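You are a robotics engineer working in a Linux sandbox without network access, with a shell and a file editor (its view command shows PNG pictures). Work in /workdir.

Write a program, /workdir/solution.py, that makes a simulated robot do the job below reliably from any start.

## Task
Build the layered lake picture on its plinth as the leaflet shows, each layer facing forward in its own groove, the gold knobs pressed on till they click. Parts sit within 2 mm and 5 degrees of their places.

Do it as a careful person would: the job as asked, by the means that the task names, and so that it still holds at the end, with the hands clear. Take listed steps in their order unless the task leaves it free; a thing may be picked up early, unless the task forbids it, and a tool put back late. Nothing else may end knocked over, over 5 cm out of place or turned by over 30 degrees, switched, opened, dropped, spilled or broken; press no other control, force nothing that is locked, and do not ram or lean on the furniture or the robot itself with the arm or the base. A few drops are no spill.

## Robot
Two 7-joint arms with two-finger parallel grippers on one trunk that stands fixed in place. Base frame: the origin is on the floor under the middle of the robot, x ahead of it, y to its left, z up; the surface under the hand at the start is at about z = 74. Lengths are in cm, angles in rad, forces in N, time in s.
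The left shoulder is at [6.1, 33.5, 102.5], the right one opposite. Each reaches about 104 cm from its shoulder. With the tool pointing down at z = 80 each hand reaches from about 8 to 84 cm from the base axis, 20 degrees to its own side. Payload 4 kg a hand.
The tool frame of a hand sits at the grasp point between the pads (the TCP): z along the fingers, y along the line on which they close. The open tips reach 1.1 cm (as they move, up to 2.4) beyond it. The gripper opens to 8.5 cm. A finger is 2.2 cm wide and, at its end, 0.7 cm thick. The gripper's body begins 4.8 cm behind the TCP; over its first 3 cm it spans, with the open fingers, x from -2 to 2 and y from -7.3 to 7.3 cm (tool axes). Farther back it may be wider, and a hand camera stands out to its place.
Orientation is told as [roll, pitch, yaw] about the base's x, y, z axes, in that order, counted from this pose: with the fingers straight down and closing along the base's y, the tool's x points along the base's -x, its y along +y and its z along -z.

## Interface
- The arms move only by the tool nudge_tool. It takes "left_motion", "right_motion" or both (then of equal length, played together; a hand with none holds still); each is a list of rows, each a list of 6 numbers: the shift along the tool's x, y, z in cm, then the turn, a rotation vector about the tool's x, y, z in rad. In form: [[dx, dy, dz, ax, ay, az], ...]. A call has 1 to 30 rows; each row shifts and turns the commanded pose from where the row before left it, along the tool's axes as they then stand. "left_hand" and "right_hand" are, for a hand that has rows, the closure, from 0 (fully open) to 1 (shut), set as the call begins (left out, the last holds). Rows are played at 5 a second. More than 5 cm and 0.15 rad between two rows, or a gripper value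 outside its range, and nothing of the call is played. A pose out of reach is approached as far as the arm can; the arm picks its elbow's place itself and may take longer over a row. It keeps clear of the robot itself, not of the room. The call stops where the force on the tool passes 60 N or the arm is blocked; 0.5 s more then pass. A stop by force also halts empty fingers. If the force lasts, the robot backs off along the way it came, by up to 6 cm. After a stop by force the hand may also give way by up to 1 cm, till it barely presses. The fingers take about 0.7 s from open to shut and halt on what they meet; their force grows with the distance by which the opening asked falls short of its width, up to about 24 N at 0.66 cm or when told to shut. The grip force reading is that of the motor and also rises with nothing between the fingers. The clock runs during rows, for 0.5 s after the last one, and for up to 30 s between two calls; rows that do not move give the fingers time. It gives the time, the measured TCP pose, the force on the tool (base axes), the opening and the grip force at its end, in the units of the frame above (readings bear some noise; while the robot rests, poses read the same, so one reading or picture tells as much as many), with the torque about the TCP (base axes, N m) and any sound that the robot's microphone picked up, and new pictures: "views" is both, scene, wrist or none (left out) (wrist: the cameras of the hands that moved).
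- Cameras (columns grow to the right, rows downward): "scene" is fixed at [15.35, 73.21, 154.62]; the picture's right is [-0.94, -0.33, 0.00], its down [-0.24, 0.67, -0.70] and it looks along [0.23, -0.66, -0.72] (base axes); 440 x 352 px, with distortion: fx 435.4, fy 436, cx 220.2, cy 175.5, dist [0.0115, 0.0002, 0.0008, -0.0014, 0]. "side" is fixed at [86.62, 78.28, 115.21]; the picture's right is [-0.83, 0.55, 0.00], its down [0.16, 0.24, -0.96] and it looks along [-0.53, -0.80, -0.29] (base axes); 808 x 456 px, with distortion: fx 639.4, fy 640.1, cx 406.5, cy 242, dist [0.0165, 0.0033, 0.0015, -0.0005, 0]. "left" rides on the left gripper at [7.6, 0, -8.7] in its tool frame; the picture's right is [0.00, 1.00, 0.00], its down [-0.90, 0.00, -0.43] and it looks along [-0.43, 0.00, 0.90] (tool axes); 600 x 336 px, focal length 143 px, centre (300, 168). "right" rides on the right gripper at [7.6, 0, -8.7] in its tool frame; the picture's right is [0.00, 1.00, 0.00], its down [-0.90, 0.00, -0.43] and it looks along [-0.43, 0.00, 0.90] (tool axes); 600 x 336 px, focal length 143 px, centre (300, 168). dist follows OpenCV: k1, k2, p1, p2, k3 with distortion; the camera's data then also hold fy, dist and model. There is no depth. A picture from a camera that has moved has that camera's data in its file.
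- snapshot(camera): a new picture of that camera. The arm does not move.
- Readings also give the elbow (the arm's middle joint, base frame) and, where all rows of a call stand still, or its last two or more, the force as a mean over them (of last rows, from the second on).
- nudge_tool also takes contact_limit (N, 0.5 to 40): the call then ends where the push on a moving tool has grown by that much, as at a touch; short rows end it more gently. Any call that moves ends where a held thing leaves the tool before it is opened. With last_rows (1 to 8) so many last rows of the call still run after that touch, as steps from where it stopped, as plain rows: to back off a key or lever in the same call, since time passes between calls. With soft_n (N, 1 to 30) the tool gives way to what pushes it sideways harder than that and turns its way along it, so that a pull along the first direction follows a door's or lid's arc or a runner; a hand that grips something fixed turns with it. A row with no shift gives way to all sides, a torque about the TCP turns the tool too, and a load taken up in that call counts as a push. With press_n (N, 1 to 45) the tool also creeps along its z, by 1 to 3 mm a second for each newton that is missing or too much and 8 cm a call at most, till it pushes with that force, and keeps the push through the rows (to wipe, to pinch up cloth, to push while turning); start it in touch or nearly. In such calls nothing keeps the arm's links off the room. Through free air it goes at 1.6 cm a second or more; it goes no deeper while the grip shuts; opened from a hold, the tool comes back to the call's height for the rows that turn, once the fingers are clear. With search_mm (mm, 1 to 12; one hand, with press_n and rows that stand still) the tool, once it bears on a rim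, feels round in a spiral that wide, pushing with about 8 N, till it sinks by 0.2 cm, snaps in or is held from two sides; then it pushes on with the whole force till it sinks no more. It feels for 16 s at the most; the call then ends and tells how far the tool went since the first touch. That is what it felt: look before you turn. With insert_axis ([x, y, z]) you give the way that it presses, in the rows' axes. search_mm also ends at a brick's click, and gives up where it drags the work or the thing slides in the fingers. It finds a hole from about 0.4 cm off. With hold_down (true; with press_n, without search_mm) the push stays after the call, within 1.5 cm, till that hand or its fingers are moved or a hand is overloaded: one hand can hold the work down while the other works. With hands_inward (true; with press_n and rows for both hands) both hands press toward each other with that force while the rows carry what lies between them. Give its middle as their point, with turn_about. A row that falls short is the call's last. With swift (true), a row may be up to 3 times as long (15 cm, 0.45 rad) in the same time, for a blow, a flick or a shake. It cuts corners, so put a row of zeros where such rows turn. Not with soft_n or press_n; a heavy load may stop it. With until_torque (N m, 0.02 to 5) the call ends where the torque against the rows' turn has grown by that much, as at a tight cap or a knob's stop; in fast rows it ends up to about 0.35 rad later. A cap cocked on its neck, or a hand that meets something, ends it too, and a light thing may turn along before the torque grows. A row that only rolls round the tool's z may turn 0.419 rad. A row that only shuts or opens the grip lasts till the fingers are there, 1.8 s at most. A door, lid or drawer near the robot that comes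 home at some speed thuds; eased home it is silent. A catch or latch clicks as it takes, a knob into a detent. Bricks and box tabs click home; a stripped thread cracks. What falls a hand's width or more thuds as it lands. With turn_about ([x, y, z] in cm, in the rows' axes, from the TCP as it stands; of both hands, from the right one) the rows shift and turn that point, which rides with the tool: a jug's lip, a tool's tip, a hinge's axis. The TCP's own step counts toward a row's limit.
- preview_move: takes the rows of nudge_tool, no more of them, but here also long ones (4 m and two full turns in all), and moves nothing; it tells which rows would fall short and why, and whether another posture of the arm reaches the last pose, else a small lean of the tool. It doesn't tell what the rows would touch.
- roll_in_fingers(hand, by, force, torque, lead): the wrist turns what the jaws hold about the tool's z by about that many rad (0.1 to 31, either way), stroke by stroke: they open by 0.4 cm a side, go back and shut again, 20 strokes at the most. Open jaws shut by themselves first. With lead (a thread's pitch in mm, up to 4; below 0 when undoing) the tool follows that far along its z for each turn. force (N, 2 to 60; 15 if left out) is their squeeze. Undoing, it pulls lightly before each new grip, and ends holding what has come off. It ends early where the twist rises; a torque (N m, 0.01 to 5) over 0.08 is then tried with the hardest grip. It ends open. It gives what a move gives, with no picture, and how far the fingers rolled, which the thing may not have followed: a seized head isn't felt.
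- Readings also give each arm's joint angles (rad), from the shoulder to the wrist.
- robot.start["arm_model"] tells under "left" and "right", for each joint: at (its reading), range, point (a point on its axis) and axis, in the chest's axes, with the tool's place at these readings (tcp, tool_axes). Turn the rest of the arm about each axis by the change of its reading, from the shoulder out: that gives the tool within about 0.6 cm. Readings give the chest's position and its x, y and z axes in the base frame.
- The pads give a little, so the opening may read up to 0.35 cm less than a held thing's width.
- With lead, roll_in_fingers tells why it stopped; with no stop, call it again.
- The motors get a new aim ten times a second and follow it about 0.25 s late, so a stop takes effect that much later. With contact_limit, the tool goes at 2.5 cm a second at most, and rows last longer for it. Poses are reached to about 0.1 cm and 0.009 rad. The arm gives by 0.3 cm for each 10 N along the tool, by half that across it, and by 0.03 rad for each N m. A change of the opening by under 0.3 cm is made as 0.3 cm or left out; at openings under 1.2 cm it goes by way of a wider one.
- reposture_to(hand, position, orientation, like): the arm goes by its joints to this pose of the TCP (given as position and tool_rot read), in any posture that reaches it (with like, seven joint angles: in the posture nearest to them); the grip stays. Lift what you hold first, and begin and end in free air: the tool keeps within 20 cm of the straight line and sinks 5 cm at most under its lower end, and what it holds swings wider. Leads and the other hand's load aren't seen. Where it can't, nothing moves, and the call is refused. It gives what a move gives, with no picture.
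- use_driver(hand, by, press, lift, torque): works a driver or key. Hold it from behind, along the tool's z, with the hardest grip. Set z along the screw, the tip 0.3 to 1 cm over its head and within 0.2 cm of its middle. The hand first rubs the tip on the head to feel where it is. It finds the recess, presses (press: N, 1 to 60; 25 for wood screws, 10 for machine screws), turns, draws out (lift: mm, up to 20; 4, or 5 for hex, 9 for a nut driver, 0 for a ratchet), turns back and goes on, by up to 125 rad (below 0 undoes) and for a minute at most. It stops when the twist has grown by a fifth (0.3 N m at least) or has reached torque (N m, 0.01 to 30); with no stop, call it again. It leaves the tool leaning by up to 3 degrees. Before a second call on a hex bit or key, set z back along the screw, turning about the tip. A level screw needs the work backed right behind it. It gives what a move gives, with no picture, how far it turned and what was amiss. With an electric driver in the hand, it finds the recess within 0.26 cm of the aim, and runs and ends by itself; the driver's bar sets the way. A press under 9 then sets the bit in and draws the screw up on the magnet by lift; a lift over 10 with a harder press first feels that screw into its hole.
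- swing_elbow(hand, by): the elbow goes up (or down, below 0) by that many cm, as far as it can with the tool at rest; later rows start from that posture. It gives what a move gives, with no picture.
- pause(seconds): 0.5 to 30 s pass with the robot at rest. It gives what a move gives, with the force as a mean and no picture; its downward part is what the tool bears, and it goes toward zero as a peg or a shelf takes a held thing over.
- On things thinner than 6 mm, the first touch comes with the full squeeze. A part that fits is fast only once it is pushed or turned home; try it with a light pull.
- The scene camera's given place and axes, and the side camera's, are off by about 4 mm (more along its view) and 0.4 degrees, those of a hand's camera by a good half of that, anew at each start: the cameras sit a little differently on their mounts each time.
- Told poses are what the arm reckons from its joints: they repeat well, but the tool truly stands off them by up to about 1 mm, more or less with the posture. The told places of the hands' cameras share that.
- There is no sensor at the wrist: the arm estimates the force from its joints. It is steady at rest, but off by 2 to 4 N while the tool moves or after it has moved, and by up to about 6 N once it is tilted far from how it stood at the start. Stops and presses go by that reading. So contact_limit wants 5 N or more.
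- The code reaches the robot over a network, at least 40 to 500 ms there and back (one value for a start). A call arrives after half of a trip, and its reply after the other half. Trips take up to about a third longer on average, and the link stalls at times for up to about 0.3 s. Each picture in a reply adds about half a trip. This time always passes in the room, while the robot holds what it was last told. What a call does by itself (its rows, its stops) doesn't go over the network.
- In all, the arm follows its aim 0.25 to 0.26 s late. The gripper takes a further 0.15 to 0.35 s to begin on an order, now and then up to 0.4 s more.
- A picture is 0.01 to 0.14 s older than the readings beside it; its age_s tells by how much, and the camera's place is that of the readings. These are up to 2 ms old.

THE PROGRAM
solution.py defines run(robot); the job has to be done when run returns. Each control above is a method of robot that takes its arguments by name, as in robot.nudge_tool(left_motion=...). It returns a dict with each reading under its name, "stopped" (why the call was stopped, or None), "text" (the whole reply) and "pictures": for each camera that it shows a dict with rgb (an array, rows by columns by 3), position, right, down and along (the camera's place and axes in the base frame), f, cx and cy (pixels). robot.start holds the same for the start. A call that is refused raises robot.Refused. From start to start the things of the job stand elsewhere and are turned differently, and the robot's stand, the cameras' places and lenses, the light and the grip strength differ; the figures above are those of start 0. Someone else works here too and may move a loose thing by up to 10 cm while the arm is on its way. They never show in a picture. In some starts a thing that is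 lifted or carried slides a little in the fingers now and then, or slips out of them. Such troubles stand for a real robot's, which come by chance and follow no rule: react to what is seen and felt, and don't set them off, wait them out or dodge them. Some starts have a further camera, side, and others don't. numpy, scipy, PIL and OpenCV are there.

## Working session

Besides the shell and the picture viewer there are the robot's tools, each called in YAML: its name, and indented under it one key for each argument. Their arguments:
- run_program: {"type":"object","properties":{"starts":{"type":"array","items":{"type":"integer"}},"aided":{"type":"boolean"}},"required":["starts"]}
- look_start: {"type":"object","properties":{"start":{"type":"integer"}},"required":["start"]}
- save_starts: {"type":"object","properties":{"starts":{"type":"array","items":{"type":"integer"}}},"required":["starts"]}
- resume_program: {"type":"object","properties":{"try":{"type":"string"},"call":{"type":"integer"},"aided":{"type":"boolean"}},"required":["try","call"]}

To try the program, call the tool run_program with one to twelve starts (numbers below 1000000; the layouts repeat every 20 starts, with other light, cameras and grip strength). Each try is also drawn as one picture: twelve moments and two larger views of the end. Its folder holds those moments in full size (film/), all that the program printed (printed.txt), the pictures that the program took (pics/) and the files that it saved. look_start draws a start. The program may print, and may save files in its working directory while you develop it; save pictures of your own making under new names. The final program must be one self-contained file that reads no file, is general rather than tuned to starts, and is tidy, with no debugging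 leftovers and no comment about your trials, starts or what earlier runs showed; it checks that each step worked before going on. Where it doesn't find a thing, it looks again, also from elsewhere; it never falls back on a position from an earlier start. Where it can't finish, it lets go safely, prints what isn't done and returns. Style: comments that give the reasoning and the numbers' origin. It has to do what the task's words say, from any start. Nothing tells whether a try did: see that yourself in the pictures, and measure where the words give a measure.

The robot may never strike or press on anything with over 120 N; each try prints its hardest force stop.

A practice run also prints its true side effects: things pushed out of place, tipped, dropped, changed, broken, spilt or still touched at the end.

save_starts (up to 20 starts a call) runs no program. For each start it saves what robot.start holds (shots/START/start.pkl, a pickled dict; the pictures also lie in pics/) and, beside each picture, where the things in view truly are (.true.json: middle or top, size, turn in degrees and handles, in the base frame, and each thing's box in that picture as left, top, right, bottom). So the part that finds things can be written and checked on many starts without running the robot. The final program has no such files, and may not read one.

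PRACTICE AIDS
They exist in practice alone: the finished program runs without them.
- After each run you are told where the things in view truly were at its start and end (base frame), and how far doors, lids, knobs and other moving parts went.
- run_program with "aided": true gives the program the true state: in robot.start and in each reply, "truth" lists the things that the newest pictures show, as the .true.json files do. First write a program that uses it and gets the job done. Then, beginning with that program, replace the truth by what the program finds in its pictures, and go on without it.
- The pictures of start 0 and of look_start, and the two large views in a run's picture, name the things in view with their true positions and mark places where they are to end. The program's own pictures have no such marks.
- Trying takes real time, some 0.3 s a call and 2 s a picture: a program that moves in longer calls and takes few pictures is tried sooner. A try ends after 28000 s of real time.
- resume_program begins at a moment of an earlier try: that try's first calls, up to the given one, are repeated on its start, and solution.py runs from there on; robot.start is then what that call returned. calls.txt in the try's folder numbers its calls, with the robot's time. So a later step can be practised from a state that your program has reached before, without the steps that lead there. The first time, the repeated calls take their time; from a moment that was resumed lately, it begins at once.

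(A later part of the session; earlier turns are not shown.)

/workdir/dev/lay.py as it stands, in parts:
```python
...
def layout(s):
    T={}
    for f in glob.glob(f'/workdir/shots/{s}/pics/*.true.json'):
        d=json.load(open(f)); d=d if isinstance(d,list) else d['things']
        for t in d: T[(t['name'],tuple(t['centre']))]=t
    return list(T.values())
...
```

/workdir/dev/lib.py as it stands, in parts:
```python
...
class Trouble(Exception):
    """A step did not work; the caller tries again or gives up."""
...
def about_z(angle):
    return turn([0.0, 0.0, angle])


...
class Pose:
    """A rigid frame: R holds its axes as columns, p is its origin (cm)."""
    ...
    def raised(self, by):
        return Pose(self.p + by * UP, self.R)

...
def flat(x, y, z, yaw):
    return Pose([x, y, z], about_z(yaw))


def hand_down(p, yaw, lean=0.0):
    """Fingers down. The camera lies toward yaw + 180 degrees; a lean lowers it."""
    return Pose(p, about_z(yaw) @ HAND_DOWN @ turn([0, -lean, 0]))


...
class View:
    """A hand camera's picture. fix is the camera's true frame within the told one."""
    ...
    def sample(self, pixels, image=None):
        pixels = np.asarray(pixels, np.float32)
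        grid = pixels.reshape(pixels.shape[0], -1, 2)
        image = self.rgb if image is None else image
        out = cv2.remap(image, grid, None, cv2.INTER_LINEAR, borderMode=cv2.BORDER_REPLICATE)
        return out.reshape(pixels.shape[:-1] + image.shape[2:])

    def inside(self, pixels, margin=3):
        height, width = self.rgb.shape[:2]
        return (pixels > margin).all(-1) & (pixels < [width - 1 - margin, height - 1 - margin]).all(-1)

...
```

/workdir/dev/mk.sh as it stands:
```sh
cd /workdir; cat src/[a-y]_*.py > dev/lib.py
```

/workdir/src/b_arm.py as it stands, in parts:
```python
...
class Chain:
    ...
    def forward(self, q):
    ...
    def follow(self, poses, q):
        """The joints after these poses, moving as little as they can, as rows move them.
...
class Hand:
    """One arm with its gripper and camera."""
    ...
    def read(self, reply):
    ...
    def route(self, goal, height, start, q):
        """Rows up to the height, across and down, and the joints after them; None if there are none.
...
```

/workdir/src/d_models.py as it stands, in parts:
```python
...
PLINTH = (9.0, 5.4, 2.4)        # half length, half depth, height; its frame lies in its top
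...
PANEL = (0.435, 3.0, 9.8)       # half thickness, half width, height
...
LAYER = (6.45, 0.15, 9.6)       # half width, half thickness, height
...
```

```bash
cd /workdir; cat > src/e_plan.py <<'E'


# ---------------------------------------------------------------- the table from above

TABLE = 74.0                    # its height, from the robot's description
BOARD = (14.0, 12.5, 0.8)       # half sizes and thickness of the two white boards
CELL = 0.3
GRID = np.stack(np.meshgrid(np.arange(10, 85, CELL), np.arange(-66, 54, CELL), indexing="ij"), -1)


def level(z):
    return np.concatenate([GRID, np.full(GRID.shape[:2] + (1,), float(z))], -1)


def cells(points):
    """Grid indices, not rounded."""
    return (np.asarray(points)[..., :2] - GRID[0, 0]) / CELL


def footprint(pose, half_x, half_y):
    local = (GRID - pose.p[:2]) @ pose.R[:2, :2]
    return (np.abs(local) < [half_x, half_y]).all(-1)


def near(point, radius):
    return np.linalg.norm(GRID - point[:2], axis=-1) < radius


def plan(view, image, z):
    """A picture's values as they would lie on a level plane; nan where that isn't in sight."""
    pixels = view.pixels(level(z))
    tips = view.pixels(view.tool([1.1, 0, 2.7]))[1]
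    values = view.sample(pixels, np.asarray(image, np.float32))
    values[~view.inside(pixels) | (pixels[..., 1] > tips)] = np.nan
    return values


def tint(rgb):
    """Log red over green, log blue over green, log green: light only shifts the last."""
    logs = np.log(np.asarray(rgb, np.float32) + 4)
    return np.stack([logs[..., 0] - logs[..., 1], logs[..., 2] - logs[..., 1], logs[..., 1]], -1)


def table_tint(view):
    """The table's tint: the greener of the two big pale surfaces, table and boards."""
    seen = plan(view, tint(cv2.blur(view.rgb, (3, 3))), TABLE)[GRID[..., 0] > 20]
    seen = seen[(np.abs(seen[:, :2]) < 0.3).all(1) & (seen[:, 2] > 4.2)]
    if len(seen) < 1000:
        raise Trouble("the table isn't in sight")
    return np.median(seen[seen[:, 0] < np.percentile(seen[:, 0], 15) + 0.04], 0)


class Colours:
    """What a picture's pixels are made of, judged against the table's tint."""

    def __init__(self, rgb, table):
        self.tint = tint(rgb) - table
        self.red, self.blue, self.light = np.moveaxis(self.tint, -1, 0)
        self.strength = np.hypot(self.red - 0.06, self.blue + 0.02)
        self.hue = np.degrees(np.arctan2(self.blue + 0.02, self.red - 0.06))

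    def dyed(self, low, high, strength):
        return (self.hue > low) & (self.hue < high) & (self.strength > strength)

    @property
    def plain(self):                # bare table or board, in light or in shade
        return (self.strength < 0.15) & (self.light > -0.8)

    @property
    def table(self):
        return self.plain & (self.red < 0.04)

    @property
    def wood(self):
        return self.dyed(-60, -25, 0.26)

    @property
    def teal(self):
        return (self.red < -0.06) & (self.light < -0.5) & (np.abs(self.blue) < 0.25)


def search(score, inner, outer, yaws=np.arange(0, 180, 3), within=None):
    """The level pose at which a shape fits a score map best, and how well (1 at most).

    inner and outer are rectangles (x, y, half x, half y). The score should be 1 in the
    inner ones and -1 in what the outer ones add to them.
    """
    score = np.nan_to_num(score).astype(np.float32)
    size = int(max(np.hypot(abs(x) + a, abs(y) + b) for x, y, a, b in outer) / CELL) + 1
    steps = np.arange(-size, size + 1) * CELL
    offsets = np.stack(np.meshgrid(steps, steps, indexing="ij"), -1)
    within = np.ones(score.shape, bool) if within is None else within
    rows, columns = np.nonzero(within)
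    crop = tuple(slice(max(0, i.min() - size), i.max() + size + 1) for i in (rows, columns))
    best = (-np.inf,)
    for yaw in np.radians(yaws):
        local = offsets @ about_z(yaw)[:2, :2]

        def cover(rectangles):
            return np.max([np.clip((r[2:] - np.abs(local - r[:2])) / CELL + 0.5, 0, 1).prod(-1)
                           for r in np.array(rectangles)], 0)

        core = cover(inner)
        rim = np.maximum(cover(outer) - core, 0)
        kernel = (core / core.sum() - rim / rim.sum()) / 2
        fit = cv2.filter2D(score[crop], -1, kernel.astype(np.float32), borderType=cv2.BORDER_CONSTANT)
        fit[~within[crop]] = -1
        at = np.unravel_index(fit.argmax(), fit.shape)
        if fit[at] > best[0]:
            best = (float(fit[at]), GRID[crop][at], yaw)
    return flat(*best[1], TABLE, best[2]), best[0]


def agreed(maps):
    """The least of several maps, each counting only where it shows something."""
    return np.fmin.reduce(maps)


def find_plinth(views, near_to=None):
    """The plinth by its wooden top; which way it faces is left open."""
    score = agreed([plan(v, v.colours.wood * 1.0 - v.colours.plain, TABLE + PLINTH[2]) for v in views])
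    pose, fit = search(score, [(0, 0, *PLINTH[:2])], [(0, 0, PLINTH[0] + 1.8, PLINTH[1] + 1.8)],
                       within=None if near_to is None else near(near_to, 14))
    return pose.raised(PLINTH[2]), fit


def find_sides(views, away):
    """Sides standing in their holders: a teal top over a column of things that aren't plain."""
    top = TABLE + PLINTH[2] + PANEL[2]
    maps = [plan(v, v.colours.teal, top - 0.1) for v in views]
    maps += [plan(v, ~v.colours.plain, top - down) for v in views for down in (4, 8)]
    score, found = 2 * agreed(maps) - 1, []
    within = ~away & ndimage.binary_dilation(score > 0, iterations=3)
    while within.any() and len(found) < 2:
        pose, fit = search(score, [(0, 0, PANEL[0], PANEL[1])], [(0, 0, PANEL[0] + 1.2, PANEL[1] + 1.2)],
                           np.arange(0, 180, 4), within)
        if fit < 0.3:
            break
        found.append(pose.raised(PLINTH[2]))
        within &= ~near(pose.p, 4)
    return found


def find_plate(views, away):
    """The top plate by its wooden frame round a plain window."""
    score = agreed([plan(v, v.colours.wood * 1.0 - v.colours.plain, TABLE + 2.0) for v in views])
    (x, y, _), (a, b) = PLATE, WINDOW
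    bars = [(0, s * (y + b) / 2, x, (y - b) / 2) for s in (-1, 1)]
    bars += [(s * (x + a) / 2, 0, (x - a) / 2, y) for s in (-1, 1)]
    return search(score, bars, [(0, 0, x + 1.2, y + 1.2)], within=~away)


def find_rack(views, slots, within):
    """The rack by the top edges of the layers that still stand in these slots (-3 to 3)."""
    top = TABLE + BOARD[2] + LAYER[2]
    score = 2 * agreed([plan(v, ~v.colours.plain, top - 0.1) for v in views]) - 1
    return search(score, [(0, RACK_PITCH * k, LAYER[0], 0.25) for k in slots],
                  [(0, RACK_PITCH * k, LAYER[0] + 1.5, 1.3) for k in slots], np.arange(-135, -44, 1.5), within)
E
cat >> src/d_models.py <<'E'


RACK_PITCH = 3.8
PLATE = (8.2, 2.8, 0.7)         # half length, half width, thickness; its frame lies in its top
WINDOW = (5.6, 2.05)
E
sh dev/mk.sh; cat > dev/t18.py <<'E'
exec(open('dev/vis.py').read())
sys.path.insert(0,'dev'); from lay import layout
def err(P,t,half=True):
    d=np.degrees(P.yaw)-t['yaw']; d=(d+90)%180-90
    return '%.1f/%.0f'%(np.linalg.norm(P.p[:2]-t['centre'][:2]),d)
for s in range(20):
    st=pickle.load(open(f'shots/{s}/start.pkl','rb')); T=layout(s); g=lambda n:[t for t in T if t['name']==n]
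    t0=time.time()
    V=[View(st['pictures'][c],Pose(),8.5) for c in ('right','left')]
    for v in V: v.colours=Colours(v.rgb,table_tint(v))
    P,f=find_plinth(V[:1]); out=[err(P,g('picture plinth')[0]),'%.2f'%f]
    away=footprint(P,10,6.4)
    S=find_sides(V[:1],away|(GRID[...,1]>P.p[1])); out+=['S']+[err(p,min(g('grooved frame side'),key=lambda t:np.linalg.norm(p.p-t['centre']))) for p in S]
    Q,f=find_plate(V[:1],away); out+=['pl',err(Q,g('open top plate')[0]),'%.2f'%f]
    Q,f=find_rack(V,range(-3,4),GRID[...,1]>P.p[1]+10); out+=['rack',err(Q,g('reeds layer')[0]),'%.2f'%f]
    print(s,*out,'%.1f'%(time.time()-t0),[table_tint(v) for v in V])
E
python3 dev/t18.py
```

```text
0 0.2/1 0.90 S 32.2/-90 2.2/-2 pl 0.3/0 0.78 rack 3.9/0 0.48 1.5 [array([-0.04, -0.08,  4.91], dtype=float32), array([-0.03, -0.13,  4.89], dtype=float32)]
1 0.4/1 0.90 S 0.5/-18 28.0/-90 pl 0.2/0 0.85 rack 0.3/0 0.38 1.4 [array([-0.  , -0.11,  4.93], dtype=float32), array([-0.02, -0.09,  5.3 ], dtype=float32)]
2 0.2/2 0.56 S 1.3/-14 1.7/-18 pl 0.1/0 0.79 rack 0.2/1 0.57 1.3 [array([-0.03, -0.12,  4.85], dtype=float32), array([-0.02, -0.1 ,  5.23], dtype=float32)]
3 0.3/-1 0.89 S 9.6/-2 39.8/-90 pl 0.5/0 0.61 rack 3.7/0 0.51 1.4 [array([-0.03, -0.11,  4.93], dtype=float32), array([-0.01, -0.1 ,  5.18], dtype=float32)]
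4 0.1/1 0.89 S 1.7/-17 1.3/-9 pl 0.4/1 0.80 rack 0.4/0 0.51 1.4 [array([-0.06, -0.07,  5.04], dtype=float32), array([-0.08, -0.06,  5.2 ], dtype=float32)]
5 0.2/1 0.87 S 16.4/-90 20.5/-90 pl 0.4/0 0.80 rack 0.1/0 0.61 1.4 [array([-0.07, -0.12,  4.89], dtype=float32), array([-0.03, -0.11,  4.92], dtype=float32)]
6 0.3/1 0.80 S 19.0/-89 29.6/-89 pl 0.1/1 0.82 rack 4.0/0 0.47 1.4 [array([-0.01, -0.12,  4.78], dtype=float32), array([-0.06, -0.09,  5.04], dtype=float32)]
7 0.5/0 0.76 S 1.0/-11 1.0/-19 pl 0.1/-1 0.81 rack 3.7/-2 0.49 1.4 [array([-0.04, -0.08,  5.01], dtype=float32), array([-0.04, -0.08,  5.21], dtype=float32)]
8 0.3/-1 0.82 S 6.7/-90 16.5/-90 pl 0.4/0 0.84 rack 3.5/-0 0.41 1.7 [array([-0.03, -0.1 ,  5.08], dtype=float32), array([ 0.01, -0.14,  5.1 ], dtype=float32)]
9 0.4/-2 0.82 S 26.3/-90 1.1/-10 pl 0.2/0 0.80 rack 0.2/-0 0.57 2.1 [array([-0.09, -0.06,  4.97], dtype=float32), array([-0.02, -0.1 ,  5.23], dtype=float32)]
10 0.1/-2 0.88 S 1.1/-18 2.3/-54 pl 0.1/0 0.77 rack 3.7/-1 0.54 1.3 [array([-0.05, -0.08,  4.84], dtype=float32), array([-0.  , -0.11,  5.22], dtype=float32)]
11 0.4/0 0.85 S 1.2/-16 0.5/-4 pl 0.1/-1 0.83 rack 0.5/0 0.45 1.4 [array([-0.04, -0.08,  5.11], dtype=float32), array([-0.08, -0.06,  5.23], dtype=float32)]
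12 0.2/0 0.74 S 1.0/-18 pl 0.4/0 0.85 rack 0.6/-2 0.47 1.2 [array([-0.07, -0.07,  4.96], dtype=float32), array([-0.06, -0.06,  5.18], dtype=float32)]
13 0.5/-1 0.83 S 35.4/86 2.1/-2 pl 0.6/-1 0.78 rack 0.2/2 0.29 1.2 [array([-0.03, -0.1 ,  4.79], dtype=float32), array([-0.02, -0.09,  5.02], dtype=float32)]
14 0.2/0 0.74 S 29.0/-90 7.2/-74 pl 0.1/0 0.81 rack 0.5/-0 0.18 1.4 [array([-0.03, -0.1 ,  4.96], dtype=float32), array([ 0.01, -0.14,  5.15], dtype=float32)]
15 0.5/0 0.88 S 18.4/-90 32.6/-90 pl 0.5/0 0.77 rack 0.5/1 0.32 1.6 [array([-0.05, -0.07,  4.89], dtype=float32), array([-0.05, -0.07,  5.13], dtype=float32)]
16 0.4/0 0.78 S 1.0/-12 0.3/0 pl 0.2/1 0.84 rack 0.2/-1 0.51 2.0 [array([-0.05, -0.1 ,  5.12], dtype=float32), array([-0.05, -0.07,  5.15], dtype=float32)]
17 0.5/0 0.89 S 18.3/88 27.5/-88 pl 0.5/-1 0.78 rack 1.2/0 0.45 1.7 [array([ 0.02, -0.15,  4.85], dtype=float32), array([-0.03, -0.09,  5.24], dtype=float32)]
18 0.5/-1 0.87 S 1.1/-18 16.3/-90 pl 0.3/0 0.81 rack 3.8/-1 0.48 1.7 [array([-0.02, -0.1 ,  4.99], dtype=float32), array([-0.04, -0.11,  5.18], dtype=float32)]
19 0.1/0 0.78 S 33.6/-90 27.7/-90 pl 0.4/0 0.82 rack 0.1/-1 0.49 2.2 [array([-0.04, -0.08,  5.14], dtype=float32), array([ 0.  , -0.08,  5.45], dtype=float32)]
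```

```bash
cd /workdir; cat > dev/t19.py <<'E'
exec(open('dev/vis.py').read())
class R: pass
r=R(); r.start=pickle.load(open('shots/0/start.pkl','rb'))
L=pickle.load(open('runs/008_start0/log.pkl','rb'))
h=Hand(r,'right')
for e in L[::3]: print(e['q'])
e=L[-1]; h.q=e['q']; h.aim=Pose(e['ap'],e['aR'])
rows,end=h.route(hand_down([35,-45,105],-np.pi/2),104,h.aim,h.q)
q=h.q
for i,p in enumerate(rows):
    q=h.chain.follow([p],q)
    if i%4==0 or i==len(rows)-1: print(i,p.p,q,h.chain.forward(q)[1][3])
E
python3 dev/t19.py; tail -3 runs/008_start0/calls.txt; ls runs/008_start0 runs/008_start0/film
```

```text
[ 0.65  0.49  0.07  0.93 -0.04  1.72  2.37]
[ 1.58  0.39  0.68  1.89 -0.3   0.97 -0.51]
[ 0.83  0.59  0.66  1.82 -0.45  0.89  0.04]
[ 0.94  0.44  0.08  1.97 -0.07  0.75  2.26]
[ 0.79  0.48  0.79  1.83 -0.4   0.99  0.17]
[ 1.48  0.68  0.71  1.59 -0.49  1.04 -0.7 ]
[ 1.48  0.65  0.72  1.56 -0.45  1.09 -0.72]
0 [31.1  10.27 93.86] [ 1.49  0.61  0.74  1.51 -0.42  1.18 -0.75] [  8.59  -8.75 136.78]
4 [ 31.38   6.32 104.07] [ 1.49  0.44  0.77  1.42 -0.3   1.39 -0.67] [  8.17 -14.78 140.35]
8 [ 32.49  -9.47 104.36] [ 1.38  0.13  0.76  1.76 -0.1   1.28 -0.08] [  7.81 -27.27 144.14]
12 [ 33.61 -25.26 104.64] [ 1.22 -0.09  0.89  1.92  0.07  1.28  0.63] [  5.53 -36.53 144.42]
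16 [ 34.72 -41.05 104.93] [ 1.22 -0.19  1.31  1.89  0.19  1.31  1.5 ] [  4.33 -40.41 143.89]
17 [ 35. -45. 105.] [ 1.3  -0.23  1.48  1.85  0.23  1.32  1.7 ] [  4.67 -41.82 143.63]
44 61.2 s nudge_tool
45 61.4 s snapshot
46 66.5 s nudge_tool
runs/008_start0:
calls.txt
film
film.png
log.pkl
notes.txt
pics
printed.txt
solution.py

runs/008_start0/film:
00_0s.png
01_7s.png
02_12s.png
03_19s.png
04_29s.png
05_35s.png
06_35s.png
07_44s.png
08_52s.png
09_58s.png
10_66s.png
11_67s.png
```

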